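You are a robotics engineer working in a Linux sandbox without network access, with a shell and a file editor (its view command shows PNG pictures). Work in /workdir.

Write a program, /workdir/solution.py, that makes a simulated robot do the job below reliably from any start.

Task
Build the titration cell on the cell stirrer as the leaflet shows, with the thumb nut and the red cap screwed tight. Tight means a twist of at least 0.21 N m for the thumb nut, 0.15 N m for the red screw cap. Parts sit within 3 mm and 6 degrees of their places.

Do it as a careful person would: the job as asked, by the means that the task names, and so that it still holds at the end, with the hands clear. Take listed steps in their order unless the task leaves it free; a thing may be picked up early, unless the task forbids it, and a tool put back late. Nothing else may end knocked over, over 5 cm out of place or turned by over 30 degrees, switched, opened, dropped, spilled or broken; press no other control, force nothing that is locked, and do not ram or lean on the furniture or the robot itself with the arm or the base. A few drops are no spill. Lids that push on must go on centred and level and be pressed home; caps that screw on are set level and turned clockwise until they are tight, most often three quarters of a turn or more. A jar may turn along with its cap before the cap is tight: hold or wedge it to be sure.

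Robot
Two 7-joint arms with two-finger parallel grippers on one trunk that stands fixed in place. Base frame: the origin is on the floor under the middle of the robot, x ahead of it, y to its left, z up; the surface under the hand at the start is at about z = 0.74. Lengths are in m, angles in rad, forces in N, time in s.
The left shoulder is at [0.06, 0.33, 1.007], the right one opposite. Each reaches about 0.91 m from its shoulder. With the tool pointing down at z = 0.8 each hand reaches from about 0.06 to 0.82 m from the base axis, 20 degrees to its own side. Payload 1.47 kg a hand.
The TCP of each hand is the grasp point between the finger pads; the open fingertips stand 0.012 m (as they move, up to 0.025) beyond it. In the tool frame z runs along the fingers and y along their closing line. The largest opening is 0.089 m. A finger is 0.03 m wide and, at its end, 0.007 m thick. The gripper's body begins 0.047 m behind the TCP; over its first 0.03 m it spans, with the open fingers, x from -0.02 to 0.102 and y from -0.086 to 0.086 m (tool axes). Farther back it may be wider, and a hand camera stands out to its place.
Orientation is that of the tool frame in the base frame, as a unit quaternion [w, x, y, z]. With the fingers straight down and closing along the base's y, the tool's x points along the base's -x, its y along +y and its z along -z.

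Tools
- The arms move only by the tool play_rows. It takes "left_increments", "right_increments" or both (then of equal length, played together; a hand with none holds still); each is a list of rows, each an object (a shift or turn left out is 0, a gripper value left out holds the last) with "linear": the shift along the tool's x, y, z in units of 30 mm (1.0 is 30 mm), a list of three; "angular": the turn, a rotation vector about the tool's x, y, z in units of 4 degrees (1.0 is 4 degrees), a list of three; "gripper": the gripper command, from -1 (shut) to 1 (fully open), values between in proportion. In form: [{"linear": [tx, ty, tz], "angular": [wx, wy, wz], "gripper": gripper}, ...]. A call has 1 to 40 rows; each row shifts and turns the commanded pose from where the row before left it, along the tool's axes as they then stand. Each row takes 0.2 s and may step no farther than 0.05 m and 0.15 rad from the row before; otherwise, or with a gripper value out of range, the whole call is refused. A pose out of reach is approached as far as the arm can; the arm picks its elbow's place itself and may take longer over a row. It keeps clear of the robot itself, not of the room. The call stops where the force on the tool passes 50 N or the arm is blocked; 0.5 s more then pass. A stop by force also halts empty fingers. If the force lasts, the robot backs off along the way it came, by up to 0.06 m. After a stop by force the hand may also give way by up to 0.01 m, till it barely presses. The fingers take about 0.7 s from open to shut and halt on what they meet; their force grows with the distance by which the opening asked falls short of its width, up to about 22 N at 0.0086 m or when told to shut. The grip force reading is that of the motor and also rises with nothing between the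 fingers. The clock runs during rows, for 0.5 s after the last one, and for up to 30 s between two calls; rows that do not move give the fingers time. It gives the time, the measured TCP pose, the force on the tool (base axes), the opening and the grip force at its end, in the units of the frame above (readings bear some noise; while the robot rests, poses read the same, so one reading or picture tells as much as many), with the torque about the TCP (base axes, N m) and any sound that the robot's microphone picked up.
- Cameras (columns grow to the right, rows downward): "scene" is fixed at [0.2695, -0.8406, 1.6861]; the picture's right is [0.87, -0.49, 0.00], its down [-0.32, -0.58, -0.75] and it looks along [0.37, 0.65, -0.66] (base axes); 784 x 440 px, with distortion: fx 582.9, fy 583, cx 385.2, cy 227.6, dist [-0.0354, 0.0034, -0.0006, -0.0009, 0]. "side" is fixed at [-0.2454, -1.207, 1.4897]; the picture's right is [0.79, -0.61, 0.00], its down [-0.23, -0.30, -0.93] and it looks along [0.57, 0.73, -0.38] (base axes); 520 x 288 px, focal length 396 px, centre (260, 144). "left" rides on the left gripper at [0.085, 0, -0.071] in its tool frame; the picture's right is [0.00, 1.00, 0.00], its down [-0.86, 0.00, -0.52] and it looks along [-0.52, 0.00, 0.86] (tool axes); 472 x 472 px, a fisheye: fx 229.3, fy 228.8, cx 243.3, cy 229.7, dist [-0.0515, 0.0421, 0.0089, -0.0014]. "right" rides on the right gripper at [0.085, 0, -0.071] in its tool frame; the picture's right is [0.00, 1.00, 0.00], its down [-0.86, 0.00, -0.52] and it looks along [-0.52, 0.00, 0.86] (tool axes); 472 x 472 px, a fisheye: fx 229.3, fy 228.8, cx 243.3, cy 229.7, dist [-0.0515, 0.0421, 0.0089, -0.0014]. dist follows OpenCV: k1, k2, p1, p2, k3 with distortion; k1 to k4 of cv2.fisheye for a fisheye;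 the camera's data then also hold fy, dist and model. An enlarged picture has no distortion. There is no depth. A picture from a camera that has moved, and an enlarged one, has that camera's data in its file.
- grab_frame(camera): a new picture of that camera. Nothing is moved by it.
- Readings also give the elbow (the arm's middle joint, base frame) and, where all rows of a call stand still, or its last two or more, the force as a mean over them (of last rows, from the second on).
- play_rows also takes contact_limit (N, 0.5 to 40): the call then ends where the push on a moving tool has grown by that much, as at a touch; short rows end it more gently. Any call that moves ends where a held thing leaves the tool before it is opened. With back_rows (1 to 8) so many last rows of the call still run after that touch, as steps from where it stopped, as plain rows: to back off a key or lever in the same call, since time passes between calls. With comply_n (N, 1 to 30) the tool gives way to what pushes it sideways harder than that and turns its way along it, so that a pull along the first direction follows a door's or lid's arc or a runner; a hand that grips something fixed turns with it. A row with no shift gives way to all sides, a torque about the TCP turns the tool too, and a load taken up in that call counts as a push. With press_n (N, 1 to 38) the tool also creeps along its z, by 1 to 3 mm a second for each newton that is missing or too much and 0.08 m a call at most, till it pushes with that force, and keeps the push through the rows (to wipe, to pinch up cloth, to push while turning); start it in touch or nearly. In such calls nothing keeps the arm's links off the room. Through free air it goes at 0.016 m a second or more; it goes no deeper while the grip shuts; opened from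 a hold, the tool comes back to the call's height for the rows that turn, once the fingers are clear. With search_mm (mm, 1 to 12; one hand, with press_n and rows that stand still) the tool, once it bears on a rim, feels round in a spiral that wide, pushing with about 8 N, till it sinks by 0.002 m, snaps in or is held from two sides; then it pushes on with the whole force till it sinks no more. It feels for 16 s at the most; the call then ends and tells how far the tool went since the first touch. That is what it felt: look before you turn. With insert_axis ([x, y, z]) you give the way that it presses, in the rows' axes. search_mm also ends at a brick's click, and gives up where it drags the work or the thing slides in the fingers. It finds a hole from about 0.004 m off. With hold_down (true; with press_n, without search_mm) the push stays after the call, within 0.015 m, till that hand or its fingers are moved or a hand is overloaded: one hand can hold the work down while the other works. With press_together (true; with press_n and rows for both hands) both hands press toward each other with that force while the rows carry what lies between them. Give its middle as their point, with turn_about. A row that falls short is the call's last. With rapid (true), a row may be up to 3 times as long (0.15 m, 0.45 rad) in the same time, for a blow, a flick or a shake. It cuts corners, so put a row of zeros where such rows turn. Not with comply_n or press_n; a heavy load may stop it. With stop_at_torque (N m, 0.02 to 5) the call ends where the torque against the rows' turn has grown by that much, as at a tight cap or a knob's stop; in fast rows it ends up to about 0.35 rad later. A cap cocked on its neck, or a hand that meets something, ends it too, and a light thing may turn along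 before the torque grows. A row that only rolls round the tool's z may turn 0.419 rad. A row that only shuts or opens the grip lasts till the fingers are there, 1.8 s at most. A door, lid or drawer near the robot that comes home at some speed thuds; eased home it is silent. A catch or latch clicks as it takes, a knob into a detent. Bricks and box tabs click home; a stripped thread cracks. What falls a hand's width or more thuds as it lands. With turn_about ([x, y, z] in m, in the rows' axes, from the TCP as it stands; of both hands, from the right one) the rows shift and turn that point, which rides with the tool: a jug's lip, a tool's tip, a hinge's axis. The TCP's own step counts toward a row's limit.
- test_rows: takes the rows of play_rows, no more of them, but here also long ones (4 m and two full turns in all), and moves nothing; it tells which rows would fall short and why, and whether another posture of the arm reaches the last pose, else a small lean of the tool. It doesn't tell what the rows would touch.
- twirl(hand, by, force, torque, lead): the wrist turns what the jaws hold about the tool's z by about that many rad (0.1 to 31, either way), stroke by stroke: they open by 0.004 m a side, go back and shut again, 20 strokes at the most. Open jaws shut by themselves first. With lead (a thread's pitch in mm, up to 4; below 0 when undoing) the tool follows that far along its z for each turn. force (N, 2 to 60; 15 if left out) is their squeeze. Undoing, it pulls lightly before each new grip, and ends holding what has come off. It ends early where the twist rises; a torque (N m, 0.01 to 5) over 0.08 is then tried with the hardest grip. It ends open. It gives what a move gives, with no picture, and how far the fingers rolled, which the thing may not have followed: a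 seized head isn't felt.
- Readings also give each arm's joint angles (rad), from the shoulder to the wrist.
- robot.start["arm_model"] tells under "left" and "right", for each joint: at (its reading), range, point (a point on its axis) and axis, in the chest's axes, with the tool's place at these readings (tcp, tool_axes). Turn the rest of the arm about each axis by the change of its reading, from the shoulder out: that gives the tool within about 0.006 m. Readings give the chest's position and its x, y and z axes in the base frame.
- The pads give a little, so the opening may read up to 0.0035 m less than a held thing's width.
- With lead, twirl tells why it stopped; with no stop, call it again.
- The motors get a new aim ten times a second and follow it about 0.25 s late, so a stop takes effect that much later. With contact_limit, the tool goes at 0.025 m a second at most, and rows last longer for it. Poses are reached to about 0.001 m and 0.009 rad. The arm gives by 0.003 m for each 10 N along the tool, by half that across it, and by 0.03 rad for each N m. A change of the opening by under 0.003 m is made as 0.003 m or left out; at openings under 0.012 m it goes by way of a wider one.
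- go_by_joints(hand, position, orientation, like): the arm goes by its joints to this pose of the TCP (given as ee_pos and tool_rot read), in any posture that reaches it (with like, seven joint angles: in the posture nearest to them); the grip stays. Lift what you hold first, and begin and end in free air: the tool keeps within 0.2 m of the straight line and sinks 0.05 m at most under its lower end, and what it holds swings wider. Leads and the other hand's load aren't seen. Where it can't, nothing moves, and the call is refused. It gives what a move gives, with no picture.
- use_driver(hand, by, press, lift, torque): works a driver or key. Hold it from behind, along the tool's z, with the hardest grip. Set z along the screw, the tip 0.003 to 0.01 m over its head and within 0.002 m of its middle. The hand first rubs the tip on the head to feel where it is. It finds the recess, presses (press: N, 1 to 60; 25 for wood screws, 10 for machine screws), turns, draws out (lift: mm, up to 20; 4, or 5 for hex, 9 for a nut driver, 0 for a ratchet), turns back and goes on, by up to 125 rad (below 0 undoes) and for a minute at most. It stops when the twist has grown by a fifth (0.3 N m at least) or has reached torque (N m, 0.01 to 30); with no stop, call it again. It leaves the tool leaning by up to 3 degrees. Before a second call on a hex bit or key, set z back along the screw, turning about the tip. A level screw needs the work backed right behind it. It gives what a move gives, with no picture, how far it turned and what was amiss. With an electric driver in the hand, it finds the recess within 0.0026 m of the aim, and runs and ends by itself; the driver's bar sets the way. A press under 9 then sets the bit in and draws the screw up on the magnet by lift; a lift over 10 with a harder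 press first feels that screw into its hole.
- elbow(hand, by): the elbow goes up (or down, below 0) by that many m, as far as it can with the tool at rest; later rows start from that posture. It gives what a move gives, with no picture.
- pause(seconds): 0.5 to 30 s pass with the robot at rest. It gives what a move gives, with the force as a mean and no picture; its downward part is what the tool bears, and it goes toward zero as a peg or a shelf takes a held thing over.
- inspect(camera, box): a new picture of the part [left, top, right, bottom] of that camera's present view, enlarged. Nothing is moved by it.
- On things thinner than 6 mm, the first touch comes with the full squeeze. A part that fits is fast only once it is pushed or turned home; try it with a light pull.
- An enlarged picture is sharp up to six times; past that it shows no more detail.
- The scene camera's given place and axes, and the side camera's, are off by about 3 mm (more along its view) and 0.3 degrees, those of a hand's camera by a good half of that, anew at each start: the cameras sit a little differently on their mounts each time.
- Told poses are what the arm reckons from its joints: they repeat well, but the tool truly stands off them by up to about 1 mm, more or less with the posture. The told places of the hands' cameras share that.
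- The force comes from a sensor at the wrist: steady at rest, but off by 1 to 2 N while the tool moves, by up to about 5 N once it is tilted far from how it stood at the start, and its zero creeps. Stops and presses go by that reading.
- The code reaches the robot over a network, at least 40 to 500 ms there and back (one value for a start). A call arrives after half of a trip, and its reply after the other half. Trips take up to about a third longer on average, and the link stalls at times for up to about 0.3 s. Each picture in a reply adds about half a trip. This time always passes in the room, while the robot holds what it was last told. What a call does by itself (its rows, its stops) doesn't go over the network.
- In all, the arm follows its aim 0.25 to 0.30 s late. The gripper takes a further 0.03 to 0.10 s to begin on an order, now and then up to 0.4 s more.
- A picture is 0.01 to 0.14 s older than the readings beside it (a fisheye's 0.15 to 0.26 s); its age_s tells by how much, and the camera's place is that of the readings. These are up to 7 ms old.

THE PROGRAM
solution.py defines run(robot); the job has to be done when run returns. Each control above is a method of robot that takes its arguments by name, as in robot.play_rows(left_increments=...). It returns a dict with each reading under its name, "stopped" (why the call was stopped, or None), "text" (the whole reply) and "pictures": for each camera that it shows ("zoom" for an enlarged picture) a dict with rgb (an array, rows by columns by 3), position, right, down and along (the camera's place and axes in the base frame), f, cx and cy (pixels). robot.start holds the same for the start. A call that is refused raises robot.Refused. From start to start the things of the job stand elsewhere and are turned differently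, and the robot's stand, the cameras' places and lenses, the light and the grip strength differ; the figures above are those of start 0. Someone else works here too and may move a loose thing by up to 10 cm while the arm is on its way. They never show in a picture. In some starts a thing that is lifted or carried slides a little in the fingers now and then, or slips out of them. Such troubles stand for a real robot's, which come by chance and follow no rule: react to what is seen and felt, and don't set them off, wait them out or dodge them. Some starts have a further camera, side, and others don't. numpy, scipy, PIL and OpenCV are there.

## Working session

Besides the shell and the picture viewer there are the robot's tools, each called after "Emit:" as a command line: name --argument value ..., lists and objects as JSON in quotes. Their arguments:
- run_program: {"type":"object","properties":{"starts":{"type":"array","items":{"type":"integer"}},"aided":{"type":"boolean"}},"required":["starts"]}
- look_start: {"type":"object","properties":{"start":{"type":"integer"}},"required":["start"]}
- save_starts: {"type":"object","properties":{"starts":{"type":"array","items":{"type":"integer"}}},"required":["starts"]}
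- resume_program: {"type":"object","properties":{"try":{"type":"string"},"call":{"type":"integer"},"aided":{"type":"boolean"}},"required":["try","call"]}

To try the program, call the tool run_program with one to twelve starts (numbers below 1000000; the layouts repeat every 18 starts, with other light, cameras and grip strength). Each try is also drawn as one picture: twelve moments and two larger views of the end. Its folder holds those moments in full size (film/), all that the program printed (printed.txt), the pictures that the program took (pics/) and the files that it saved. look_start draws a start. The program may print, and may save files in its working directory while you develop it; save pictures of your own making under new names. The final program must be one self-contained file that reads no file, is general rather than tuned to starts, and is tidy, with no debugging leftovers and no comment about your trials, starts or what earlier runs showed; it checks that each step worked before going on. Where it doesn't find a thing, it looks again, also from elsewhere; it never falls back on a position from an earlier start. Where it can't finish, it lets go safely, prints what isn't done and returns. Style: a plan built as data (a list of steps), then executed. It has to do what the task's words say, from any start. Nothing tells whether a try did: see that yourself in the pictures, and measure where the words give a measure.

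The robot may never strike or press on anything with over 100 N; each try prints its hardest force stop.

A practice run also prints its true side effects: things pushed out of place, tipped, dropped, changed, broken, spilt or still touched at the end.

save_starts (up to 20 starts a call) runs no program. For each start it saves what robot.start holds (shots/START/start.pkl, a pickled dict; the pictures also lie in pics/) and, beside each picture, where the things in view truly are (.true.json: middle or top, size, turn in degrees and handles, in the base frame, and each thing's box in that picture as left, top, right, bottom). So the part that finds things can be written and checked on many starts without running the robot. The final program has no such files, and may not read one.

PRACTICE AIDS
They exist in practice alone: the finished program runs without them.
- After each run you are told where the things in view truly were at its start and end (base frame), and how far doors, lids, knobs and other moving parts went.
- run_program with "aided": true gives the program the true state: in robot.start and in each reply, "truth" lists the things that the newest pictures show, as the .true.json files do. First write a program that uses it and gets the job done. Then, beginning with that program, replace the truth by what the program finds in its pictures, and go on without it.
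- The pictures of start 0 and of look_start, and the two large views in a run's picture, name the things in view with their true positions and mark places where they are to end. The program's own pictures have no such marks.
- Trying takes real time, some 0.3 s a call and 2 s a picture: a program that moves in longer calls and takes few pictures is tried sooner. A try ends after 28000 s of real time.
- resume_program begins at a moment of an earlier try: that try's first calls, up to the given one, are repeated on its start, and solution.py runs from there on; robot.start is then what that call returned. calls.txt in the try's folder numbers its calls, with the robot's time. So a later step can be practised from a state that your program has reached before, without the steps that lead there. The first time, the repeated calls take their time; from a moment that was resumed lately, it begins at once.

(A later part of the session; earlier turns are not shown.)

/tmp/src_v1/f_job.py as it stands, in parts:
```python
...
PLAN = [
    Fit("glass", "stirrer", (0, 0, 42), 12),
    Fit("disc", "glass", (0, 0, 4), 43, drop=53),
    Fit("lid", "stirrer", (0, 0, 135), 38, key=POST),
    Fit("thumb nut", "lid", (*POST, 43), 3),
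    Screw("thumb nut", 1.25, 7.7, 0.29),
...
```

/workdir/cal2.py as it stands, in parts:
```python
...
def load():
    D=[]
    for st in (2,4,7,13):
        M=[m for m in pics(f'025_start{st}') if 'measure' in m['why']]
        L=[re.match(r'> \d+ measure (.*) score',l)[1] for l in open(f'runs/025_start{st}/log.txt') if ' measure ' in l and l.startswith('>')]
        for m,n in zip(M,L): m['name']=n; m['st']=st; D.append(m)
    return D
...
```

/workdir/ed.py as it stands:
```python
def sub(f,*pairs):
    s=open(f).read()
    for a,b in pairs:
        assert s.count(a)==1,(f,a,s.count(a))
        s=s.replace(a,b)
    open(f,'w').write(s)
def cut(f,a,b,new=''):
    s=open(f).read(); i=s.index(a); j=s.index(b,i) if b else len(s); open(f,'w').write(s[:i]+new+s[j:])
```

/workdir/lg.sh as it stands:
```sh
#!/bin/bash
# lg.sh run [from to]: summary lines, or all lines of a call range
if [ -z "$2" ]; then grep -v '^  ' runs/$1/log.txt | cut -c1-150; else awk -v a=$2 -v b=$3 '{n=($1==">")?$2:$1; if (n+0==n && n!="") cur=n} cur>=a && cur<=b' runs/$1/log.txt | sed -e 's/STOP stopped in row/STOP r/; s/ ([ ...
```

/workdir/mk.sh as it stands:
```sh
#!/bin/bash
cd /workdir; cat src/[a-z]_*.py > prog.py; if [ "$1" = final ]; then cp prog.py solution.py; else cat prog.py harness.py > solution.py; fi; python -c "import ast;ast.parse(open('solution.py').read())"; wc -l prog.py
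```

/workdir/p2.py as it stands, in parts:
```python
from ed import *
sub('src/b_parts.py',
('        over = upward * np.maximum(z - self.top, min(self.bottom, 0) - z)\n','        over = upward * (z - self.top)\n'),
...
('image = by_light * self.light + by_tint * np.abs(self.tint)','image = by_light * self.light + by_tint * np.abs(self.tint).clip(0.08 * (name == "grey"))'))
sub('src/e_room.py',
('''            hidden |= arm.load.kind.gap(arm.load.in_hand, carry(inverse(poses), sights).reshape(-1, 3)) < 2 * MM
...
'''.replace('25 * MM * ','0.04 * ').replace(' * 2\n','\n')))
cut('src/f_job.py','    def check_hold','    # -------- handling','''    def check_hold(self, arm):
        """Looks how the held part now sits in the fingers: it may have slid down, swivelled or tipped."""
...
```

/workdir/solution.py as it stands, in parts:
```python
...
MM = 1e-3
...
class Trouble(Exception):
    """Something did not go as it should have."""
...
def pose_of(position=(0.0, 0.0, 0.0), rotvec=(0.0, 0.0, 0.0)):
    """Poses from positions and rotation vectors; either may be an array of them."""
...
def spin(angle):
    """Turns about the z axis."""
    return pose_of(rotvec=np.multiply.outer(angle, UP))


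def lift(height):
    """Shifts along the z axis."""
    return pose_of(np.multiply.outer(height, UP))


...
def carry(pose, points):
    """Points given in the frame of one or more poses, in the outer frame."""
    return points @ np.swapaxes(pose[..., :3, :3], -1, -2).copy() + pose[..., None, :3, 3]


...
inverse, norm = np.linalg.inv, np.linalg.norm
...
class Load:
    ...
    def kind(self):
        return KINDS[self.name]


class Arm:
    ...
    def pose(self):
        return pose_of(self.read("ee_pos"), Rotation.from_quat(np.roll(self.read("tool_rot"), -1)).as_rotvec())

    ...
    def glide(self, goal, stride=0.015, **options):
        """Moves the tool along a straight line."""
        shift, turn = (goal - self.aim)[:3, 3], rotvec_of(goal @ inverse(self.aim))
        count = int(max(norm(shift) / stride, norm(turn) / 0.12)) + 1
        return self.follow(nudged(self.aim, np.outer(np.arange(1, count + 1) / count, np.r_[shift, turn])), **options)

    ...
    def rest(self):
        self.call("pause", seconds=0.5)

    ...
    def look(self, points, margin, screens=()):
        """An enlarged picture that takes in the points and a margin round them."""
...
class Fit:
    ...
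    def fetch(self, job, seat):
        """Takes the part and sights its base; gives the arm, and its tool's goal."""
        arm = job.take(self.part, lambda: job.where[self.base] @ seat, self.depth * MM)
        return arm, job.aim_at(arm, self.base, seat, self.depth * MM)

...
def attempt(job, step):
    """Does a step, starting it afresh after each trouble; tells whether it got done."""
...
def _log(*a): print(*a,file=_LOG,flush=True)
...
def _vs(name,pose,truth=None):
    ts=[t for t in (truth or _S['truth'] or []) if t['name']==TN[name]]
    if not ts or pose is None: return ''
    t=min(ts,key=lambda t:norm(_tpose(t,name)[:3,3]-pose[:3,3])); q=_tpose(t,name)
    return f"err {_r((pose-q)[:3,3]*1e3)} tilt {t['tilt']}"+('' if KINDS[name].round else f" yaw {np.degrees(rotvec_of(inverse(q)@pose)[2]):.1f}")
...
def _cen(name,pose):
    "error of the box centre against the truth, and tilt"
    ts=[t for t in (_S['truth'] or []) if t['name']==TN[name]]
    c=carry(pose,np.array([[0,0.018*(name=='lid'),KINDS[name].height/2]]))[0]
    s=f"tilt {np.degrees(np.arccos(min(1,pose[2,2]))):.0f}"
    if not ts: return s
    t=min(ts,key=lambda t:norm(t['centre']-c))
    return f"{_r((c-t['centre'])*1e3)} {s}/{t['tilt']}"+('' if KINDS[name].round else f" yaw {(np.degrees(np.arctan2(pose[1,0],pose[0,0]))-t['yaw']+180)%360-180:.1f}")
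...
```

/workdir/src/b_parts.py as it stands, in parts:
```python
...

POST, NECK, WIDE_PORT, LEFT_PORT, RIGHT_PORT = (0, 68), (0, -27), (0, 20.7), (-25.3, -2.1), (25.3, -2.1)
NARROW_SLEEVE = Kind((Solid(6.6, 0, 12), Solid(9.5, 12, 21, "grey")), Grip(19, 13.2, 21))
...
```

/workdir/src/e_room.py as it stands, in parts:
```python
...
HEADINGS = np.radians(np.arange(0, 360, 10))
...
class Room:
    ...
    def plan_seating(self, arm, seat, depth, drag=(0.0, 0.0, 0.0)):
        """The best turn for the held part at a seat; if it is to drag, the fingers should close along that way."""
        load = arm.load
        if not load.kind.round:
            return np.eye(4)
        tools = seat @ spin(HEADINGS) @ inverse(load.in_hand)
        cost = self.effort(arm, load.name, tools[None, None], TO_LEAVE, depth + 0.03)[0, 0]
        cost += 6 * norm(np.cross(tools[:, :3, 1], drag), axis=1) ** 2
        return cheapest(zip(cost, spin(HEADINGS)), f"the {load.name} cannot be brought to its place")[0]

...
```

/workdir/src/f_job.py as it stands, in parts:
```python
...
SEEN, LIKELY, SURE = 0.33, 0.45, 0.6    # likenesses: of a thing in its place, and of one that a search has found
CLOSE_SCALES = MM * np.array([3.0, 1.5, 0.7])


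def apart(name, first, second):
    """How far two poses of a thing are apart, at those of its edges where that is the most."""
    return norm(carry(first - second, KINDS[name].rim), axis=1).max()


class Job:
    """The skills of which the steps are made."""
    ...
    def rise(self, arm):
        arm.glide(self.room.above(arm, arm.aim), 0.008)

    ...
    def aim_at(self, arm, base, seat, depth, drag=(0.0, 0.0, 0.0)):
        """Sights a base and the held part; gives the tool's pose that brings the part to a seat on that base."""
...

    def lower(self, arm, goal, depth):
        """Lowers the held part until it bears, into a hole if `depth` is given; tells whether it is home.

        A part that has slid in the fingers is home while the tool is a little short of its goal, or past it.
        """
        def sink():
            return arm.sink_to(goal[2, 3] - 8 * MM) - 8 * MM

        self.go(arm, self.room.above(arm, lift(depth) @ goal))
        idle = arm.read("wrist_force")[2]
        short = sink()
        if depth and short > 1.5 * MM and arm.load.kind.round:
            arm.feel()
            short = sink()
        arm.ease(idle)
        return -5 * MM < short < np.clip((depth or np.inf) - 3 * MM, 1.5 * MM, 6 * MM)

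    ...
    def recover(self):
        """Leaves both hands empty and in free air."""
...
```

```bash
cd /workdir; cat > /tmp/e.py <<'E'
import sys; sys.path.insert(0,'/workdir')
from ed import *
sub('src/b_parts.py',('(0, 68), (0, -27), (0, 20.7), (-25.3, -2.1), (25.3, -2.1)','(0, 68), (0, -26.4), (0, 20.8), (-25.5, -2.2), (25.5, -2.2)'))
sub('src/e_room.py',('tools = seat @ spin(HEADINGS) @ inverse(load.in_hand)','tools = lift(2.5 * MM) @ seat @ spin(HEADINGS) @ inverse(load.in_hand)'))
sub('src/f_job.py',('''    def lower(self''','''    def thread_on(self, arm, goal, depth):
        """Tries spots round the goal by light touches until the held part slips over its post; gives the goal there."""
        held = (goal @ arm.load.in_hand)[:3, :3]
        for spot in TRIAL_SPOTS:
            entry = pose_of(held @ spot) @ lift(depth) @ goal
            arm.glide(lift(arm.aim[2, 3] - entry[2, 3]) @ entry)
            if not arm.glide(lift(-10 * MM) @ entry, 0.0012, contact_limit=2.0):
                return lift(-depth) @ entry
            arm.glide(lift(5 * MM) @ arm.aim)
        raise Trouble(f"the {arm.load.name} does not go over its post")

    def lower(self'''),
('''        short = sink()
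        if depth and short''','''        if depth and not arm.load.kind.round:
            goal = self.thread_on(arm, goal, depth)
        short = sink()
        if depth and short'''),
('''CLOSE_SCALES = MM * np.array([3.0, 1.5, 0.7])
''','''CLOSE_SCALES = MM * np.array([3.0, 1.5, 0.7])
TRIAL_SPOTS = MM * np.array([(0, 0, 0), (0, 2.2, 0), (0, -2.2, 0), (2.2, 1.1, 0), (-2.2, -1.1, 0), (2.2, -1.1, 0),
                             (-2.2, 1.1, 0)])
'''))
E
python /tmp/e.py; ./mk.sh; cat > x9.py <<'E'

def _exp(robot):
    job=Job(robot)
    for st in PLAN[:4]: attempt(job,st)
    st=PLAN[6]; seat=pose_of(MM*np.array(st.seat)); arm,goal=st.fetch(job,seat)
    def held(tag):
        arm.rest(); arm.look(carry(arm.pose@arm.load.in_hand,arm.load.kind.points),0.05)
        _log('>',_S['n'],tag,_cen('lid',arm.pose@arm.load.in_hand),'stirrer',_vs('stirrer',job.where['stirrer']))
    R=job.where['stirrer'][:3,:3]
    for off in [(0,0),(0,2),(0,-2),(0,3.2),(0,-3.2),(2,0),(-2,0),(3.2,0),(-3.2,0),(2.3,2.3),(-2.3,-2.3)]:
        n=_S['n']
        try: ok=job.lower(arm,pose_of(R@np.r_[off,0]*MM)@goal,0.038)
        except Trouble as e: ok=str(e)
        _log('> TRIAL',off,ok,'calls',_S['n']-n)
        job.rise(arm); held('after')
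        goal=job.aim_at(arm,'stirrer',seat,0.038)
_run=_exp
E
cat x9.py >> solution.py
```

```text
1321 prog.py
```

Emit:
run_program --starts '[4,14]' --aided true

```text
start 4: the program ran to its end; ended at 464 s after 361 calls; force stops 0; side effects: kc lid is still touched; picture: runs/032_start4/film.png
truly, at the start (base frame, m): cell stirrer middle [0.386, -0.149, 0.831], turned 114.0 degrees; glass cell body middle [0.383, 0.099, 0.79], turned 38.0 degrees; stirring disc middle [0.608, 0.143, 0.745], turned 132.0 degrees; cell lid middle [0.469, 0.301, 0.76], turned -99.0 degrees; rubber septum middle [0.565, -0.304, 0.774], turned -99.0 degrees; wide joint sleeve middle [0.582, -0.185, 0.772], turned -99.0 degrees; narrow joint sleeve middle [0.576, -0.225, 0.772], turned -99.0 degrees; narrow joint sleeve middle [0.571, -0.265, 0.772], turned -99.0 degrees; generator electrode middle [0.678, -0.075, 0.785], turned 149.0 degrees; orange drying tube middle [0.628, -0.233, 0.793], turned -99.0 degrees; black indicator electrode middle [0.622, -0.272, 0.796], turned -99.0 degrees; gas inlet tube middle [0.616, -0.312, 0.794], turned -99.0 degrees; thumb nut middle [0.407, -0.036, 0.748], turned 164.0 degrees; red screw cap middle [0.605, 0.025, 0.751], turned -106.0 degrees; electrode holder middle [0.599, -0.249, 0.757], turned -99.0 degrees; turntable knob middle [0.5, -0.495, 0.748], turned 90.0 degrees
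truly, at the end (base frame, m): cell stirrer middle [0.386, -0.149, 0.831], turned 114.0 degrees; glass cell body middle [0.403, -0.142, 0.832], turned 23.0 degrees; stirring disc middle [0.608, 0.143, 0.745], turned 132.0 degrees; cell lid middle [0.358, -0.095, 1.074], turned 113.0 degrees; rubber septum middle [0.565, -0.304, 0.774], turned -99.0 degrees; wide joint sleeve middle [0.582, -0.185, 0.772], turned -99.0 degrees; narrow joint sleeve middle [0.576, -0.225, 0.772], turned -99.0 degrees; narrow joint sleeve middle [0.571, -0.265, 0.772], turned -99.0 degrees; generator electrode middle [0.678, -0.075, 0.785], turned 149.0 degrees; orange drying tube middle [0.628, -0.233, 0.793], turned -99.0 degrees; black indicator electrode middle [0.622, -0.272, 0.796], turned -99.0 degrees; gas inlet tube middle [0.616, -0.312, 0.794], turned -99.0 degrees; thumb nut middle [0.407, -0.036, 0.748], turned 164.0 degrees; red screw cap middle [0.605, 0.025, 0.751], turned -106.0 degrees; electrode holder middle [0.599, -0.249, 0.757], turned -99.0 degrees

start 14: the program ran to its end; ended at 600 s after 379 calls; force stops 0; side effects: kc lid is still touched; picture: runs/032_start14/film.png
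truly, at the start (base frame, m): cell stirrer middle [0.571, 0.091, 0.831], turned 107.0 degrees; glass cell body middle [0.728, 0.156, 0.79], turned 10.0 degrees; stirring disc middle [0.729, -0.029, 0.745], turned -131.0 degrees; cell lid middle [0.72, 0.343, 0.76], turned -98.0 degrees; rubber septum middle [0.54, -0.258, 0.774], turned -105.0 degrees; wide joint sleeve middle [0.572, -0.142, 0.772], turned -105.0 degrees; narrow joint sleeve middle [0.562, -0.181, 0.772], turned -105.0 degrees; narrow joint sleeve middle [0.551, -0.219, 0.772], turned -105.0 degrees; generator electrode middle [0.449, -0.161, 0.785], turned -32.0 degrees; orange drying tube middle [0.612, -0.195, 0.793], turned -105.0 degrees; black indicator electrode middle [0.601, -0.233, 0.796], turned -105.0 degrees; gas inlet tube middle [0.59, -0.272, 0.794], turned -105.0 degrees; thumb nut middle [0.79, 0.017, 0.748], turned 78.0 degrees; red screw cap middle [0.661, -0.344, 0.751], turned -46.0 degrees; electrode holder middle [0.581, -0.207, 0.757], turned -105.0 degrees
truly, at the end (base frame, m): cell stirrer middle [0.571, 0.091, 0.831], turned 107.0 degrees; glass cell body middle [0.588, 0.097, 0.832], turned 7.0 degrees; stirring disc middle [0.729, -0.029, 0.745], turned -131.0 degrees; cell lid middle [0.559, 0.149, 1.074], turned 108.0 degrees; rubber septum middle [0.54, -0.258, 0.774], turned -105.0 degrees; wide joint sleeve middle [0.572, -0.142, 0.772], turned -105.0 degrees; narrow joint sleeve middle [0.562, -0.181, 0.772], turned -105.0 degrees; narrow joint sleeve middle [0.551, -0.219, 0.772], turned -105.0 degrees; generator electrode middle [0.449, -0.161, 0.785], turned -32.0 degrees; orange drying tube middle [0.612, -0.195, 0.793], turned -105.0 degrees;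 black indicator electrode middle [0.601, -0.233, 0.796], turned -105.0 degrees; gas inlet tube middle [0.59, -0.272, 0.794], turned -105.0 degrees; thumb nut middle [0.79, 0.017, 0.748], turned 78.0 degrees; red screw cap middle [0.661, -0.344, 0.751], turned -46.0 degrees
```

```bash
cd /workdir; for s in 4 14; do grep -E "TRIAL|after|lower short" runs/032_start$s/log.txt | cut -c1-120 | paste - - - | sed 's/> [0-9]* //g; s/stirrer err.*//'; done; grep -A22 "TRIAL (0, -2)" runs/032_start14/log.txt | cut -c1-150 | tail -15
```

```text
lower short 0.1 True	lower short 0.1 True	> TRIAL (0, 0) True calls 5
after [-0.1, 0.1, 2.3] tilt 0/0 yaw 0.6 
after [-0.3, 0.4, 1.9] tilt 0/0 yaw 0.4 
after [-0.7, 0.1, 2.3] tilt 0/0 yaw 0.4 
> TRIAL (0, -3.2) the lid does not go over its post calls 22	after [-0.1, -0.6, 1.5] tilt 0/1 yaw 1.3 
> TRIAL (2, 0) True calls 17	after [-0.4, -0.4, 1.8] tilt 0/0 yaw 0.8 
> TRIAL (-2, 0) True calls 5	after [-0.4, -0.4, 1.4] tilt 0/1 yaw 1.2 
after [1.4, -2.1, 2.8] tilt 0/1 yaw 4.7 
after [-0.1, -0.4, -0.7] tilt 1/0 yaw 1.7 
lower short -0.6 True	> TRIAL (-2.3, -2.3) True calls 8	after [0.6, -1.1, -0.8] tilt 0/0 yaw 1.7 
lower short 0.3 True	lower short -0.1 True	> TRIAL (0, 0) True calls 6
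after [-0.5, -0.3, 0.2] tilt 0/0 yaw -0.3 
after [-0.0, -0.3, -0.9] tilt 0/0 yaw -0.6 
lower short -0.5 True	> TRIAL (0, 3.2) True calls 11	after [0.3, -0.6, -0.7] tilt 0/0 yaw -0.6 
> TRIAL (0, -3.2) the lid does not go over its post calls 22	after [-0.2, -1.1, -0.7] tilt 1/3 yaw 0.4 
> TRIAL (2, 0) True calls 21	after [-0.7, 1.0, -0.8] tilt 0/0 yaw -2.9 
> TRIAL (-2, 0) True calls 20	after [-0.3, -0.4, -0.7] tilt 0/0 yaw -0.4 
> TRIAL (3.2, 0) True calls 17	after [-0.0, -1.0, -1.0] tilt 1/0 yaw -0.4 
> TRIAL (-3.2, 0) True calls 14	after [-0.0, 0.1, -0.8] tilt 0/0 yaw -0.9 
after [-1.0, 0.2, -0.6] tilt 0/1 yaw -1.4 
  165 t280 l paus  p[599.3, 160.4, 1102.1] d[0.2, -0.2, -0.7] F[0.1, 0.0, -1.0] T[0.02, -0.01, 0.0] w18.0/28 j3 0.01  
> 166 hold lid was [-0.2, -0.5, -1.2] tilt 0/1 yaw -0.5 fit 0.36 [-0.2, -0.8, -0.5] tilt 0/1 yaw -0.1 head -76 w 18.0
  167 t282 l go_b  p[610.5, 101.2, 982.3] d F[-0.1, 0.2, -1.1] T[-0.02, -0.04, 0.0] w18.0/27 j3 0.05  
  168 t283 l play1  p[610.5, 101.7, 982.3] d[-0.2, 0.2, -0.5] F[-0.2, 0.1, -1.5] T[-0.01, -0.05, 0.0] w18.0/28 j3 0.05  
  169 t288 l play26 {'conta': 2.0} p[609.9, 101.9, 962.6] d[-0.8, 0.4, 9.8] F[-0.3, 0.2, -0.6] T[-0.03, -0.01, 0.0] w18.0/28 j3 0.05 STOP stopped in r
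  170 t289 l play1  p[611.0, 101.4, 967.3] d[1.1, -0.5, -0.3] F[0.0, 0.2, -1.1] T[-0.01, -0.02, 0.0] w18.0/28 j3 0.05  
  171 t290 l play1  p[609.4, 100.6, 967.5] d[0.8, -0.3, -0.1] F[0.1, 0.3, -1.1] T[-0.05, -0.01, 0.0] w18.0/28 j3 0.05  
  172 t292 l play13 {'conta': 2.0} p[609.2, 100.2, 962.3] d[0.6, -0.7, 9.5] F[-0.1, 0.1, -0.8] T[0.01, -0.01, -0.01] w18.0/28 j3 0.05 STOP stopped in 
  173 t293 l play1  p[609.1, 100.5, 967.8] d[-0.1, 0.3, 0.5] F[0.0, 0.4, -1.5] T[-0.04, -0.03, 0.0] w18.0/28 j3 0.05  
  174 t294 l play1  p[612.9, 102.5, 967.9] d[0.1, 0.4, 0.6] F[0.0, 0.2, -1.6] T[-0.03, -0.03, 0.0] w18.0/28 j3 0.05  
  175 t297 l play13 {'conta': 2.0} p[613.2, 102.5, 953.4] d[0.4, 0.4, 0.6] F[0.1, 0.1, -0.9] T[-0.01, -0.01, 0.0] w18.0/28 j3 0.05  
  176 t299 l play4 {'conta': 5.0} p[613.4, 102.5, 935.2] d[0.6, 0.4, 0.4] F[-0.2, -0.1, -1.5] T[0.02, -0.06, 0.0] w18.0/27 j3 0.05  
  177 t301 l play7 {'conta': 5.0} p[613.7, 102.4, 924.3] d[0.9, 0.3, 7.5] F[0.0, 0.6, 0.0] T[-0.06, 0.0, 0.0] w18.0/28 j3 0.05 STOP stopped in row 7 (
> 177 lower short -0.5 True
> TRIAL (0, 3.2) True calls 11
```

```bash
cd /workdir; for s in 4 14; do grep -E "TRIAL| after" runs/032_start$s/log.txt | sed 's/> [0-9]* //g; s/stirrer err.*//' | paste - - | cut -c1-130; done;  grep -B12 "TRIAL (-2, 0)" runs/032_start14/log.txt | cut -c1-150 | head -12
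```

```text
> TRIAL (0, 0) True calls 5	after [-0.1, 0.1, 2.3] tilt 0/0 yaw 0.6 
> TRIAL (0, 2) True calls 11	after [-0.3, 0.4, 1.9] tilt 0/0 yaw 0.4 
> TRIAL (0, -2) True calls 9	after [-0.7, 0.1, 2.3] tilt 0/0 yaw 0.4 
> TRIAL (0, 3.2) the lid does not go over its post calls 22	after [-0.5, -0.2, 2.7] tilt 0/1 yaw 0.8 
> TRIAL (0, -3.2) the lid does not go over its post calls 22	after [-0.1, -0.6, 1.5] tilt 0/1 yaw 1.3 
> TRIAL (2, 0) True calls 17	after [-0.4, -0.4, 1.8] tilt 0/0 yaw 0.8 
> TRIAL (-2, 0) True calls 5	after [-0.4, -0.4, 1.4] tilt 0/1 yaw 1.2 
> TRIAL (3.2, 0) the lid does not go over its post calls 22	after [1.4, -2.1, 2.8] tilt 0/1 yaw 4.7 
> TRIAL (-3.2, 0) True calls 20	after [-0.1, -0.4, -0.7] tilt 1/0 yaw 1.7 
> TRIAL (2.3, 2.3) the lid does not go over its post calls 22	after [0.1, -1.1, -1.2] tilt 0/1 yaw 1.3 
> TRIAL (-2.3, -2.3) True calls 8	after [0.6, -1.1, -0.8] tilt 0/0 yaw 1.7 
> TRIAL (0, 0) True calls 6	after [-0.5, -0.3, 0.2] tilt 0/0 yaw -0.3 
> TRIAL (0, 2) True calls 12	after [-0.0, -0.3, -0.9] tilt 0/0 yaw -0.6 
> TRIAL (0, -2) the lid does not go over its post calls 22	after [-0.0, -0.7, -1.2] tilt 0/1 yaw -0.6 
> TRIAL (0, 3.2) True calls 11	after [0.3, -0.6, -0.7] tilt 0/0 yaw -0.6 
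> TRIAL (0, -3.2) the lid does not go over its post calls 22	after [-0.2, -1.1, -0.7] tilt 1/3 yaw 0.4 
> TRIAL (2, 0) True calls 21	after [-0.7, 1.0, -0.8] tilt 0/0 yaw -2.9 
> TRIAL (-2, 0) True calls 20	after [-0.3, -0.4, -0.7] tilt 0/0 yaw -0.4 
> TRIAL (3.2, 0) True calls 17	after [-0.0, -1.0, -1.0] tilt 1/0 yaw -0.4 
> TRIAL (-3.2, 0) True calls 14	after [-0.0, 0.1, -0.8] tilt 0/0 yaw -0.9 
> TRIAL (2.3, 2.3) the lid does not go over its post calls 22	after [-1.0, 0.2, -0.6] tilt 0/1 yaw -1.4 
> TRIAL (-2.3, -2.3) the lid does not go over its post calls 22	after [-0.7, 0.5, -0.7] tilt 0/0 yaw -1.5 
  254 t414 l play1  p[615.3, 101.6, 968.8] d[-0.2, 0.1, -0.2] F[0.0, 0.2, -1.0] T[-0.02, -0.03, 0.0] w18.0/28 j3 0.03  
  255 t415 l play1  p[611.5, 102.8, 969.0] d[-0.7, 0.1, 0.0] F[0.1, 0.6, -0.9] T[-0.07, -0.01, 0.0] w18.0/28 j3 0.03  
  256 t418 l play14 {'conta': 2.0} p[612.0, 102.9, 962.1] d[-0.2, 0.2, 9.3] F[0.3, 0.3, -1.0] T[-0.01, -0.02, 0.0] w18.0/28 j3 0.03 STOP stopped in ro
  257 t419 l play1  p[611.9, 103.1, 967.6] d[-0.1, 0.2, 0.5] F[0.1, 0.1, -1.1] T[-0.01, -0.01, 0.01] w18.0/28 j3 0.03  
  258 t420 l play1  p[615.4, 98.8, 967.3] d[-0.1, -0.3, 0.2] F[0.1, 0.3, -1.3] T[-0.04, -0.02, 0.01] w18.0/28 j3 0.04  
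  259 t422 l play12 {'conta': 2.0} p[615.5, 99.0, 962.5] d[-0.0, -0.1, 9.7] F[0.1, 0.5, -0.1] T[-0.07, 0.06, 0.01] w18.0/28 j3 0.04 STOP stopped in ro
  260 t423 l play1  p[615.2, 98.9, 967.3] d[-0.3, -0.1, -0.2] F[0.2, 0.2, -1.6] T[-0.02, 0.0, 0.01] w18.0/28 j3 0.03  
  261 t424 l play1  p[613.8, 103.6, 968.1] d[-0.5, 0.3, 0.6] F[0.5, -0.1, -0.9] T[0.02, 0.03, 0.01] w18.0/28 j3 0.03  
  262 t428 l play13 {'conta': 2.0} p[613.9, 103.5, 953.5] d[-0.4, 0.2, 0.7] F[0.3, 0.2, -0.9] T[-0.03, 0.02, 0.01] w18.0/28 j3 0.04  
  263 t429 l play4 {'conta': 5.0} p[613.4, 103.6, 935.1] d[-0.9, 0.3, 0.3] F[-2.4, -0.4, -1.6] T[0.01, -0.04, -0.02] w18.0/28 j3 0.04  
  264 t431 l play7 {'conta': 5.0} p[613.7, 103.3, 924.5] d[-0.6, -0.0, 7.7] F[-0.9, 0.3, -0.3] T[-0.04, 0.0, -0.02] w18.0/28 j3 0.04 STOP stopped in r
> 264 lower short -0.3 True
```

```bash
cd /workdir; python - <<'E'
import sys; sys.path.insert(0,'/workdir')
from ed import *
sub('src/f_job.py',('0.0012, contact_limit=2.0','0.0025, contact_limit=5.0'),('''(0, 2.2, 0), (0, -2.2, 0), (2.2, 1.1, 0), (-2.2, -1.1, 0), (2.2, -1.1, 0),
                             (-2.2, 1.1, 0)])''','''(0, 2.4, 0), (0, -2.4, 0), (2.4, 0, 0), (-2.4, 0, 0)])'''))
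E
./mk.sh; cat x9.py >> solution.py
```

```text
1320 prog.py
```

Emit:
run_program --starts '[4,14]' --aided true

```text
start 4: the program ran to its end; ended at 373 s after 304 calls; force stops 0; side effects: kc lid is still touched; picture: runs/033_start4/film.png
truly, at the start (base frame, m): cell stirrer middle [0.386, -0.149, 0.831], turned 114.0 degrees; glass cell body middle [0.383, 0.099, 0.79], turned 38.0 degrees; stirring disc middle [0.608, 0.143, 0.745], turned 132.0 degrees; cell lid middle [0.469, 0.301, 0.76], turned -99.0 degrees; rubber septum middle [0.565, -0.304, 0.774], turned -99.0 degrees; wide joint sleeve middle [0.582, -0.185, 0.772], turned -99.0 degrees; narrow joint sleeve middle [0.576, -0.225, 0.772], turned -99.0 degrees; narrow joint sleeve middle [0.571, -0.265, 0.772], turned -99.0 degrees; generator electrode middle [0.678, -0.075, 0.785], turned 149.0 degrees; orange drying tube middle [0.628, -0.233, 0.793], turned -99.0 degrees; black indicator electrode middle [0.622, -0.272, 0.796], turned -99.0 degrees; gas inlet tube middle [0.616, -0.312, 0.794], turned -99.0 degrees; thumb nut middle [0.407, -0.036, 0.748], turned 164.0 degrees; red screw cap middle [0.605, 0.025, 0.751], turned -106.0 degrees; electrode holder middle [0.599, -0.249, 0.757], turned -99.0 degrees; turntable knob middle [0.5, -0.495, 0.748], turned 90.0 degrees
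truly, at the end (base frame, m): cell stirrer middle [0.386, -0.149, 0.831], turned 114.0 degrees; glass cell body middle [0.402, -0.142, 0.832], turned 22.0 degrees; stirring disc middle [0.608, 0.143, 0.745], turned 132.0 degrees; cell lid middle [0.298, -0.109, 1.012], turned 115.0 degrees; rubber septum middle [0.565, -0.304, 0.774], turned -99.0 degrees; wide joint sleeve middle [0.582, -0.185, 0.772], turned -99.0 degrees; narrow joint sleeve middle [0.576, -0.225, 0.772], turned -99.0 degrees; narrow joint sleeve middle [0.571, -0.265, 0.772], turned -99.0 degrees; generator electrode middle [0.678, -0.075, 0.785], turned 149.0 degrees; orange drying tube middle [0.628, -0.233, 0.793], turned -99.0 degrees; black indicator electrode middle [0.622, -0.272, 0.796], turned -99.0 degrees; gas inlet tube middle [0.616, -0.312, 0.794], turned -99.0 degrees; thumb nut middle [0.407, -0.036, 0.748], turned 164.0 degrees; red screw cap middle [0.605, 0.025, 0.751], turned -106.0 degrees; electrode holder middle [0.599, -0.249, 0.757], turned -99.0 degrees

start 14: the program ran to its end; ended at 479 s after 314 calls; force stops 0; side effects: kc lid is still touched; picture: runs/033_start14/film.png
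truly, at the start (base frame, m): cell stirrer middle [0.571, 0.091, 0.831], turned 107.0 degrees; glass cell body middle [0.728, 0.156, 0.79], turned 10.0 degrees; stirring disc middle [0.729, -0.029, 0.745], turned -131.0 degrees; cell lid middle [0.72, 0.343, 0.76], turned -98.0 degrees; rubber septum middle [0.54, -0.258, 0.774], turned -105.0 degrees; wide joint sleeve middle [0.572, -0.142, 0.772], turned -105.0 degrees; narrow joint sleeve middle [0.562, -0.181, 0.772], turned -105.0 degrees; narrow joint sleeve middle [0.551, -0.219, 0.772], turned -105.0 degrees; generator electrode middle [0.449, -0.161, 0.785], turned -32.0 degrees; orange drying tube middle [0.612, -0.195, 0.793], turned -105.0 degrees; black indicator electrode middle [0.601, -0.233, 0.796], turned -105.0 degrees; gas inlet tube middle [0.59, -0.272, 0.794], turned -105.0 degrees; thumb nut middle [0.79, 0.017, 0.748], turned 78.0 degrees; red screw cap middle [0.661, -0.344, 0.751], turned -46.0 degrees; electrode holder middle [0.581, -0.207, 0.757], turned -105.0 degrees
truly, at the end (base frame, m): cell stirrer middle [0.571, 0.091, 0.831], turned 107.0 degrees; glass cell body middle [0.588, 0.096, 0.832], turned -3.0 degrees; stirring disc middle [0.729, -0.029, 0.745], turned -131.0 degrees; cell lid middle [0.551, 0.149, 1.073], turned 106.0 degrees; rubber septum middle [0.54, -0.258, 0.774], turned -105.0 degrees; wide joint sleeve middle [0.572, -0.142, 0.772], turned -105.0 degrees; narrow joint sleeve middle [0.562, -0.181, 0.772], turned -105.0 degrees; narrow joint sleeve middle [0.551, -0.219, 0.772], turned -105.0 degrees; generator electrode middle [0.449, -0.161, 0.785], turned -32.0 degrees; orange drying tube middle [0.612, -0.195, 0.793], turned -105.0 degrees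; black indicator electrode middle [0.601, -0.233, 0.796], turned -105.0 degrees; gas inlet tube middle [0.59, -0.272, 0.794], turned -105.0 degrees; thumb nut middle [0.79, 0.017, 0.748], turned 78.0 degrees; red screw cap middle [0.661, -0.344, 0.751], turned -46.0 degrees
```

```bash
cd /workdir; for s in 4 14; do grep -E "TRIAL| after" runs/033_start$s/log.txt | sed 's/> [0-9]* //g; s/stirrer err.*//' | paste - - | cut -c1-130; done
```

```text
> TRIAL (0, 0) True calls 5	after [-0.2, 0.3, -0.6] tilt 0/0 yaw 0.5 
> TRIAL (0, 2) True calls 6	after [-0.3, -0.0, -1.3] tilt 0/0 yaw 0.5 
> TRIAL (0, -2) True calls 9	after [-0.5, -0.2, -2.0] tilt 0/0 yaw 0.7 
> TRIAL (0, 3.2) the lid does not go over its post calls 16	after [0.3, -1.8, -2.1] tilt 0/1 yaw 3.3 
> TRIAL (0, -3.2) the lid does not go over its post calls 16	after [3.6, -11.3, -1.3] tilt 0/0 yaw 14.6 
> TRIAL (2, 0) the lid does not go over its post calls 16	after [0.4, -2.2, -1.4] tilt 0/2 yaw 0.9 
> TRIAL (-2, 0) True calls 5	after [0.3, -1.4, 1.7] tilt 0/2 yaw -0.4 
> TRIAL (3.2, 0) the lid does not go over its post calls 16	after [1.4, -1.3, 0.7] tilt 1/6 yaw -0.6 
> TRIAL (-3.2, 0) False calls 5	after [1.1, -2.4, 1.4] tilt 0/5 yaw -0.4 
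> TRIAL (2.3, 2.3) the lid does not go over its post calls 16	after [1.4, -0.9, -2.6] tilt 1/9 yaw -2.2 
> TRIAL (-2.3, -2.3) False calls 4	after [1.7, -2.4, 0.5] tilt 0/7 yaw -0.6 
> TRIAL (0, 0) True calls 5	after [-0.2, -0.7, -0.7] tilt 0/0 yaw -0.3 
> TRIAL (0, 2) True calls 6	after [0.1, -1.0, -0.5] tilt 0/0 yaw -0.4 
> TRIAL (0, -2) True calls 8	after [-0.2, -0.3, -0.8] tilt 0/1 yaw 0.2 
> TRIAL (0, 3.2) True calls 12	after [-0.3, -0.4, -1.5] tilt 0/0 yaw 0.6 
> TRIAL (0, -3.2) True calls 8	after [-0.0, -0.5, -1.0] tilt 0/1 yaw 0.6 
> TRIAL (2, 0) True calls 17	after [0.9, -1.5, -1.7] tilt 0/1 yaw 1.0 
> TRIAL (-2, 0) True calls 5	after [-0.0, -1.8, -1.3] tilt 0/0 yaw 0.6 
> TRIAL (3.2, 0) the lid does not go over its post calls 16	after [0.6, -2.6, -1.6] tilt 0/1 yaw 1.9 
> TRIAL (-3.2, 0) True calls 14	after [0.2, -1.0, -0.6] tilt 0/0 yaw 0.5 
> TRIAL (2.3, 2.3) the lid does not go over its post calls 16	after [1.0, -2.0, -0.5] tilt 0/1 yaw 1.8 
> TRIAL (-2.3, -2.3) True calls 8	after [0.4, -1.7, -0.1] tilt 0/0 yaw 0.7 
```

```bash
cd /workdir; python - <<'E'
import sys; sys.path.insert(0,'/workdir')
from ed import *
cut('src/f_job.py','    def thread_on','    def lower','''    def thread_on(self, arm, goal, depth):
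        """Tries spots round the goal by light touches until the held part slips over its post; gives the goal there."""
        for spot in TRIAL_SPOTS:
            entry = pose_of(spot) @ lift(depth) @ goal
            arm.glide(lift(arm.aim[2, 3] - entry[2, 3]) @ entry)
            if not arm.glide(lift(-10 * MM) @ entry, 0.0013, contact_limit=2.5):
                return lift(-depth) @ entry
            arm.glide(lift(max(4 * MM, entry[2, 3] + 2 * MM - arm.aim[2, 3])) @ arm.aim)
        raise Trouble(f"the {arm.load.name} does not go over its post")

''')
cut('src/f_job.py','TRIAL_SPOTS =','\n\n\ndef apart','''TRIAL_SPOTS = [spin(2.4 * count)[:3, 0] * np.sqrt(count) * 0.8 * MM for count in range(20)]     # a sunflower spiral''')
E
./mk.sh; python - <<'E'
import sys; sys.path.insert(0,'/workdir')
from ed import *
sub('/workdir/x9.py',('''        goal=job.aim_at(arm,'stirrer',seat,0.038)
''','''        if ok is True and _S['n']-n<12: goal=job.aim_at(arm,'stirrer',seat,0.038)
        else: job.recover(); arm,goal=st.fetch(job,seat)
'''),("(0,3.2),(0,-3.2),(2,0),(-2,0),(3.2,0),(-3.2,0),(2.3,2.3),(-2.3,-2.3)","(0,3),(0,-3),(2,0),(-2,0),(3,0),(-3,0),(1.8,1.8),(-1.8,-1.8),(0,1),(1,0)"))
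E
cat x9.py >> solution.py
```

```text
1319 prog.py
```

Emit:
run_program --starts '[4,14]' --aided true

```text
start 4: the program ran to its end; ended at 657 s after 472 calls; force stops 0; side effects: none; picture: runs/034_start4/film.png
truly, at the start (base frame, m): cell stirrer middle [0.386, -0.149, 0.831], turned 114.0 degrees; glass cell body middle [0.383, 0.099, 0.79], turned 38.0 degrees; stirring disc middle [0.608, 0.143, 0.745], turned 132.0 degrees; cell lid middle [0.469, 0.301, 0.76], turned -99.0 degrees; rubber septum middle [0.565, -0.304, 0.774], turned -99.0 degrees; wide joint sleeve middle [0.582, -0.185, 0.772], turned -99.0 degrees; narrow joint sleeve middle [0.576, -0.225, 0.772], turned -99.0 degrees; narrow joint sleeve middle [0.571, -0.265, 0.772], turned -99.0 degrees; generator electrode middle [0.678, -0.075, 0.785], turned 149.0 degrees; orange drying tube middle [0.628, -0.233, 0.793], turned -99.0 degrees; black indicator electrode middle [0.622, -0.272, 0.796], turned -99.0 degrees; gas inlet tube middle [0.616, -0.312, 0.794], turned -99.0 degrees; thumb nut middle [0.407, -0.036, 0.748], turned 164.0 degrees; red screw cap middle [0.605, 0.025, 0.751], turned -106.0 degrees; electrode holder middle [0.599, -0.249, 0.757], turned -99.0 degrees; turntable knob middle [0.5, -0.495, 0.748], turned 90.0 degrees
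truly, at the end (base frame, m): cell stirrer middle [0.386, -0.149, 0.831], turned 114.0 degrees; glass cell body middle [0.403, -0.142, 0.832], turned 12.0 degrees; stirring disc middle [0.608, 0.143, 0.745], turned 132.0 degrees; cell lid middle [0.483, 0.261, 0.76], turned -116.0 degrees; rubber septum middle [0.565, -0.304, 0.774], turned -99.0 degrees; wide joint sleeve middle [0.582, -0.185, 0.772], turned -99.0 degrees; narrow joint sleeve middle [0.576, -0.225, 0.772], turned -99.0 degrees; narrow joint sleeve middle [0.571, -0.265, 0.772], turned -99.0 degrees; generator electrode middle [0.678, -0.075, 0.785], turned 149.0 degrees; orange drying tube middle [0.628, -0.233, 0.793], turned -99.0 degrees; black indicator electrode middle [0.622, -0.272, 0.796], turned -99.0 degrees; gas inlet tube middle [0.616, -0.312, 0.794], turned -99.0 degrees; thumb nut middle [0.407, -0.036, 0.748], turned 164.0 degrees; red screw cap middle [0.605, 0.025, 0.751], turned -106.0 degrees
EXC fit the glass Trouble('the lid slipped out of the fingers')

start 14: the program ran to its end; ended at 1181 s after 704 calls; force stops 0; side effects: kc lid is still touched; picture: runs/034_start14/film.png
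truly, at the start (base frame, m): cell stirrer middle [0.571, 0.091, 0.831], turned 107.0 degrees; glass cell body middle [0.728, 0.156, 0.79], turned 10.0 degrees; stirring disc middle [0.729, -0.029, 0.745], turned -131.0 degrees; cell lid middle [0.72, 0.343, 0.76], turned -98.0 degrees; rubber septum middle [0.54, -0.258, 0.774], turned -105.0 degrees; wide joint sleeve middle [0.572, -0.142, 0.772], turned -105.0 degrees; narrow joint sleeve middle [0.562, -0.181, 0.772], turned -105.0 degrees; narrow joint sleeve middle [0.551, -0.219, 0.772], turned -105.0 degrees; generator electrode middle [0.449, -0.161, 0.785], turned -32.0 degrees; orange drying tube middle [0.612, -0.195, 0.793], turned -105.0 degrees; black indicator electrode middle [0.601, -0.233, 0.796], turned -105.0 degrees; gas inlet tube middle [0.59, -0.272, 0.794], turned -105.0 degrees; thumb nut middle [0.79, 0.017, 0.748], turned 78.0 degrees; red screw cap middle [0.661, -0.344, 0.751], turned -46.0 degrees; electrode holder middle [0.581, -0.207, 0.757], turned -105.0 degrees
truly, at the end (base frame, m): cell stirrer middle [0.571, 0.091, 0.831], turned 107.0 degrees; glass cell body middle [0.588, 0.096, 0.832], turned 7.0 degrees; stirring disc middle [0.729, -0.029, 0.745], turned -131.0 degrees; cell lid middle [0.552, 0.149, 1.071], turned 103.0 degrees; rubber septum middle [0.54, -0.258, 0.774], turned -105.0 degrees; wide joint sleeve middle [0.572, -0.142, 0.772], turned -105.0 degrees; narrow joint sleeve middle [0.562, -0.181, 0.772], turned -105.0 degrees; narrow joint sleeve middle [0.551, -0.219, 0.772], turned -105.0 degrees; generator electrode middle [0.449, -0.161, 0.785], turned -32.0 degrees; orange drying tube middle [0.612, -0.195, 0.793], turned -105.0 degrees;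 black indicator electrode middle [0.601, -0.233, 0.796], turned -105.0 degrees; gas inlet tube middle [0.59, -0.272, 0.794], turned -105.0 degrees; thumb nut middle [0.79, 0.017, 0.748], turned 78.0 degrees; red screw cap middle [0.661, -0.344, 0.751], turned -46.0 degrees
```

```bash
cd /workdir; for s in 4 14; do grep -E "TRIAL| after" runs/034_start$s/log.txt | sed 's/> [0-9]* //g; s/stirrer err.*//' | paste - - | cut -c1-130; done
```

```text
> TRIAL (0, 0) True calls 5	after [0.3, 0.8, 3.2] tilt 0/0 yaw -0.0 
> TRIAL (0, 2) True calls 15	after [-0.1, -0.5, 0.0] tilt 0/0 yaw 0.5 
> TRIAL (0, -2) True calls 27	after [0.1, 0.0, -1.3] tilt 0/0 yaw 1.6 
> TRIAL (0, 3) True calls 15	after [0.1, 0.1, -0.9] tilt 1/1 yaw -0.2 
> TRIAL (0, -3) True calls 41	after [-0.4, -0.1, 0.1] tilt 0/0 yaw 0.6 
> TRIAL (2, 0) True calls 11	after [-0.7, 0.8, 0.2] tilt 0/0 yaw -0.4 
> TRIAL (-2, 0) True calls 9	after [0.3, -0.6, -0.9] tilt 0/0 yaw 0.8 
> TRIAL (3, 0) True calls 12	after [-0.2, 0.5, -0.3] tilt 0/0 yaw -0.3 
> TRIAL (-3, 0) True calls 9	after [-0.2, -0.4, -1.0] tilt 0/1 yaw 0.6 
> TRIAL (0, 0) True calls 6	after [-0.0, -0.7, 0.2] tilt 0/0 yaw -0.5 
> TRIAL (0, 2) True calls 15	after [-0.4, -0.7, -0.7] tilt 0/0 yaw -0.7 
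> TRIAL (0, -2) True calls 8	after [-0.6, -0.5, -0.7] tilt 0/0 yaw -0.2 
> TRIAL (0, 3) True calls 29	after [0.4, -0.2, 2.2] tilt 0/0 yaw 0.5 
> TRIAL (0, -3) True calls 41	after [-0.4, -1.1, -0.2] tilt 0/0 yaw 0.3 
> TRIAL (2, 0) True calls 5	after [0.3, -0.2, -0.3] tilt 0/0 yaw -0.6 
> TRIAL (-2, 0) True calls 24	after [0.1, -0.5, -1.1] tilt 0/0 yaw -0.4 
> TRIAL (3, 0) True calls 27	after [0.1, -0.8, -1.2] tilt 0/0 yaw -1.2 
> TRIAL (-3, 0) True calls 23	after [-0.1, -0.6, 2.9] tilt 0/0 yaw 0.5 
> TRIAL (1.8, 1.8) True calls 15	after [0.0, 0.2, 0.0] tilt 0/0 yaw -0.4 
> TRIAL (-1.8, -1.8) True calls 32	after [0.2, -1.0, -0.4] tilt 0/0 yaw -0.4 
> TRIAL (0, 1) True calls 5	after [-0.1, -0.5, -0.6] tilt 0/0 yaw -0.4 
> TRIAL (1, 0) True calls 6	after [0.2, -0.1, -0.2] tilt 0/0 yaw 0.4 
```

```bash
cd /workdir; tail -32 runs/034_start4/log.txt | grep -v "^  File\|^    " | cut -c1-190 | head -22; ./lg.sh 030_start18 600 608 200
```

```text
<run_path>.Trouble: the lid slipped out of the fingers

  600 t927 r go_b  p[734.0, -42.7, 903.8] d F[0.6, 1.1, 0.5] T[-0.17, 0.12, 0.02] w33.6/0  
  601 t928 r paus  p[734.2, -43.1, 903.8] d[0.1, -0.1, -0.1] F[0.3, 0.5, 0.5] T[-0.1, 0.07, 0.01] w33.6/0  
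> 602 measure generator score 0.81/0.86 moved [-0.6, -0.2] head 60 err [0.0, 0.5, 0.0] tilt 0 
  603 t929 r play1  p[734.2, -43.0, 903.8] d[0.7, 0.2, -0.1] F[0.6, 0.6, 0.6] T[-0.12, 0.12, 0.02] w33.6/0  
  604 t932 r play10 {'conta': 6.0} p[733.5, -42.8, 859.2] d[-0.0, 0.4, 0.3] F[0.6, 0.7, 0.7] T[-0.11, 0.11, 0.01] w33.6/0  
  605 t934 r play7 {'conta': 6.0} p[733.7, -42.9, 840.9] d[0.2, 0.3, -0.0] F[0.5, 1.0, 0.4] T[-0.16, 0.1, 0.0] w33.6/0  
  606 t935 r play1 {'grip': 0.0} p[733.8, -43.0, 841.3] d[0.3, 0.2, 0.4] F[0.7, 0.9, 1.2] T[-0.19, 0.1, 0.01] w23.9/28  
  607 t937 r play8  p[733.9, -43.2, 894.6] d[0.4, 0.0, -6.3] F[0.6, 0.7, 0.5] T[-0.13, 0.12, 0.0] w0.0/22 STOP r 8 (right hand): the held thing left the tool
!! TROUBLE 607 the generator slipped out of the fingers
```

```bash
cd /workdir; ./lg.sh 034_start4 460 472 170 | grep -v "^  File\|^    "; for d in runs/028* runs/030* runs/031* runs/034*; do grep -H "left the tool" $d/log.txt | cut -c1-60; done; for d in runs/028* runs/030* runs/031* runs/034*; do echo -n "$(grep -c "play1 {'grip': 0.0}" $d/log.txt) "; done
```

```text
  460 t641 l play1  p[426.9, -132.9, 969.1] d[-0.8, -0.1, 0.2] F[0.2, -0.2, -1.1] T[0.05, 0.01, 0.0] w17.9/28  
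  461 t642 l play1  p[426.7, -132.2, 969.2] d[-0.2, -0.0, 0.3] F[0.2, -0.5, -1.0] T[0.08, -0.01, -0.02] w17.9/28  
  462 t644 l play11 {'conta': 2.5} p[426.9, -131.5, 954.6] d[0.0, 0.7, -0.4] F[0.1, -0.2, -1.0] T[0.08, -0.01, -0.01] w17.9/28  
  463 t646 l play4 {'conta': 5.0} p[426.3, -131.8, 936.8] d[-0.6, 0.4, -0.2] F[-0.4, 0.4, -1.1] T[0.1, -0.03, -0.08] w17.9/28  
  464 t648 l play7 {'conta': 5.0} p[426.6, -132.1, 926.5] d[-0.3, 0.1, 7.5] F[-0.3, 0.1, 0.2] T[0.04, 0.0, -0.06] w17.9/28 STOP r 7 touch
  465 t648 l play1  p[426.6, -132.0, 927.0] d[0.0, 0.1, -0.4] F[0.0, -0.1, -1.1] T[0.08, -0.02, -0.02] w17.9/28  
> 465 lower short -0.5 True
> TRIAL (-3, 0) True calls 9
  466 t651 l play7  p[426.2, -132.1, 982.9] d[-0.4, -0.1, 0.9] F[0.1, -0.4, -1.1] T[0.09, -0.02, 0.01] w17.9/28  
  467 t652 l paus  p[426.3, -132.0, 982.6] d[-0.3, 0.0, 0.6] F[0.1, -0.5, -1.0] T[0.1, -0.03, 0.0] w17.9/28  
> 468 after [-0.2, -0.4, -1.0] tilt 0/1 yaw 0.6 stirrer err [-0.4, 0.7, -0.0] tilt 0 yaw 0.6
  469 t653 l play2  p[426.5, -132.0, 992.4] d[0.2, 0.0, -0.2] F[0.2, -0.4, -1.0] T[0.1, -0.02, 0.01] w17.9/28  
> seating lean 0 head 76 p[424.2, 310.5, 792.0] cost 0.6
  470 t654 l paus  p[426.6, -132.0, 992.2] d[0.3, 0.0, -0.4] F[0.2, -0.4, -1.1] T[0.09, -0.02, 0.01] w17.9/28  
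> 471 hold lid was [0.1, -0.4, -0.4] tilt 0/1 yaw 0.6 fit 0.37 [-0.0, -0.5, 0.2] tilt 0/1 yaw 0.6 head -70 w 17.9
  472 t657 l go_b  p[432.3, 300.4, 817.1] d F[-0.1, -0.2, -0.1] T[0.05, -0.04, -0.01] w0.0/21 STOP stopped (left hand): the held thing left the tool
! lower Trouble: the lid slipped out of the fingers
! recover Trouble: the lid slipped out of the fingers
Traceback (most recent call last):
<run_path>.Trouble: the lid slipped out of the fingers

runs/030_start18/log.txt:  607 t937 r play8  p[733.9, -43.2,
runs/031_start50/log.txt:  128 t236 r go_b  p[590.2, 4.7, 10
runs/034_start4/log.txt:  472 t657 l go_b  p[432.3, 300.4, 8
49 53 72 45 47 57 41 40 44 41 41 41 40 40 2 41 49 42 41 42 49 41 42 39 43 42 7 47 35 41 15 10 
```

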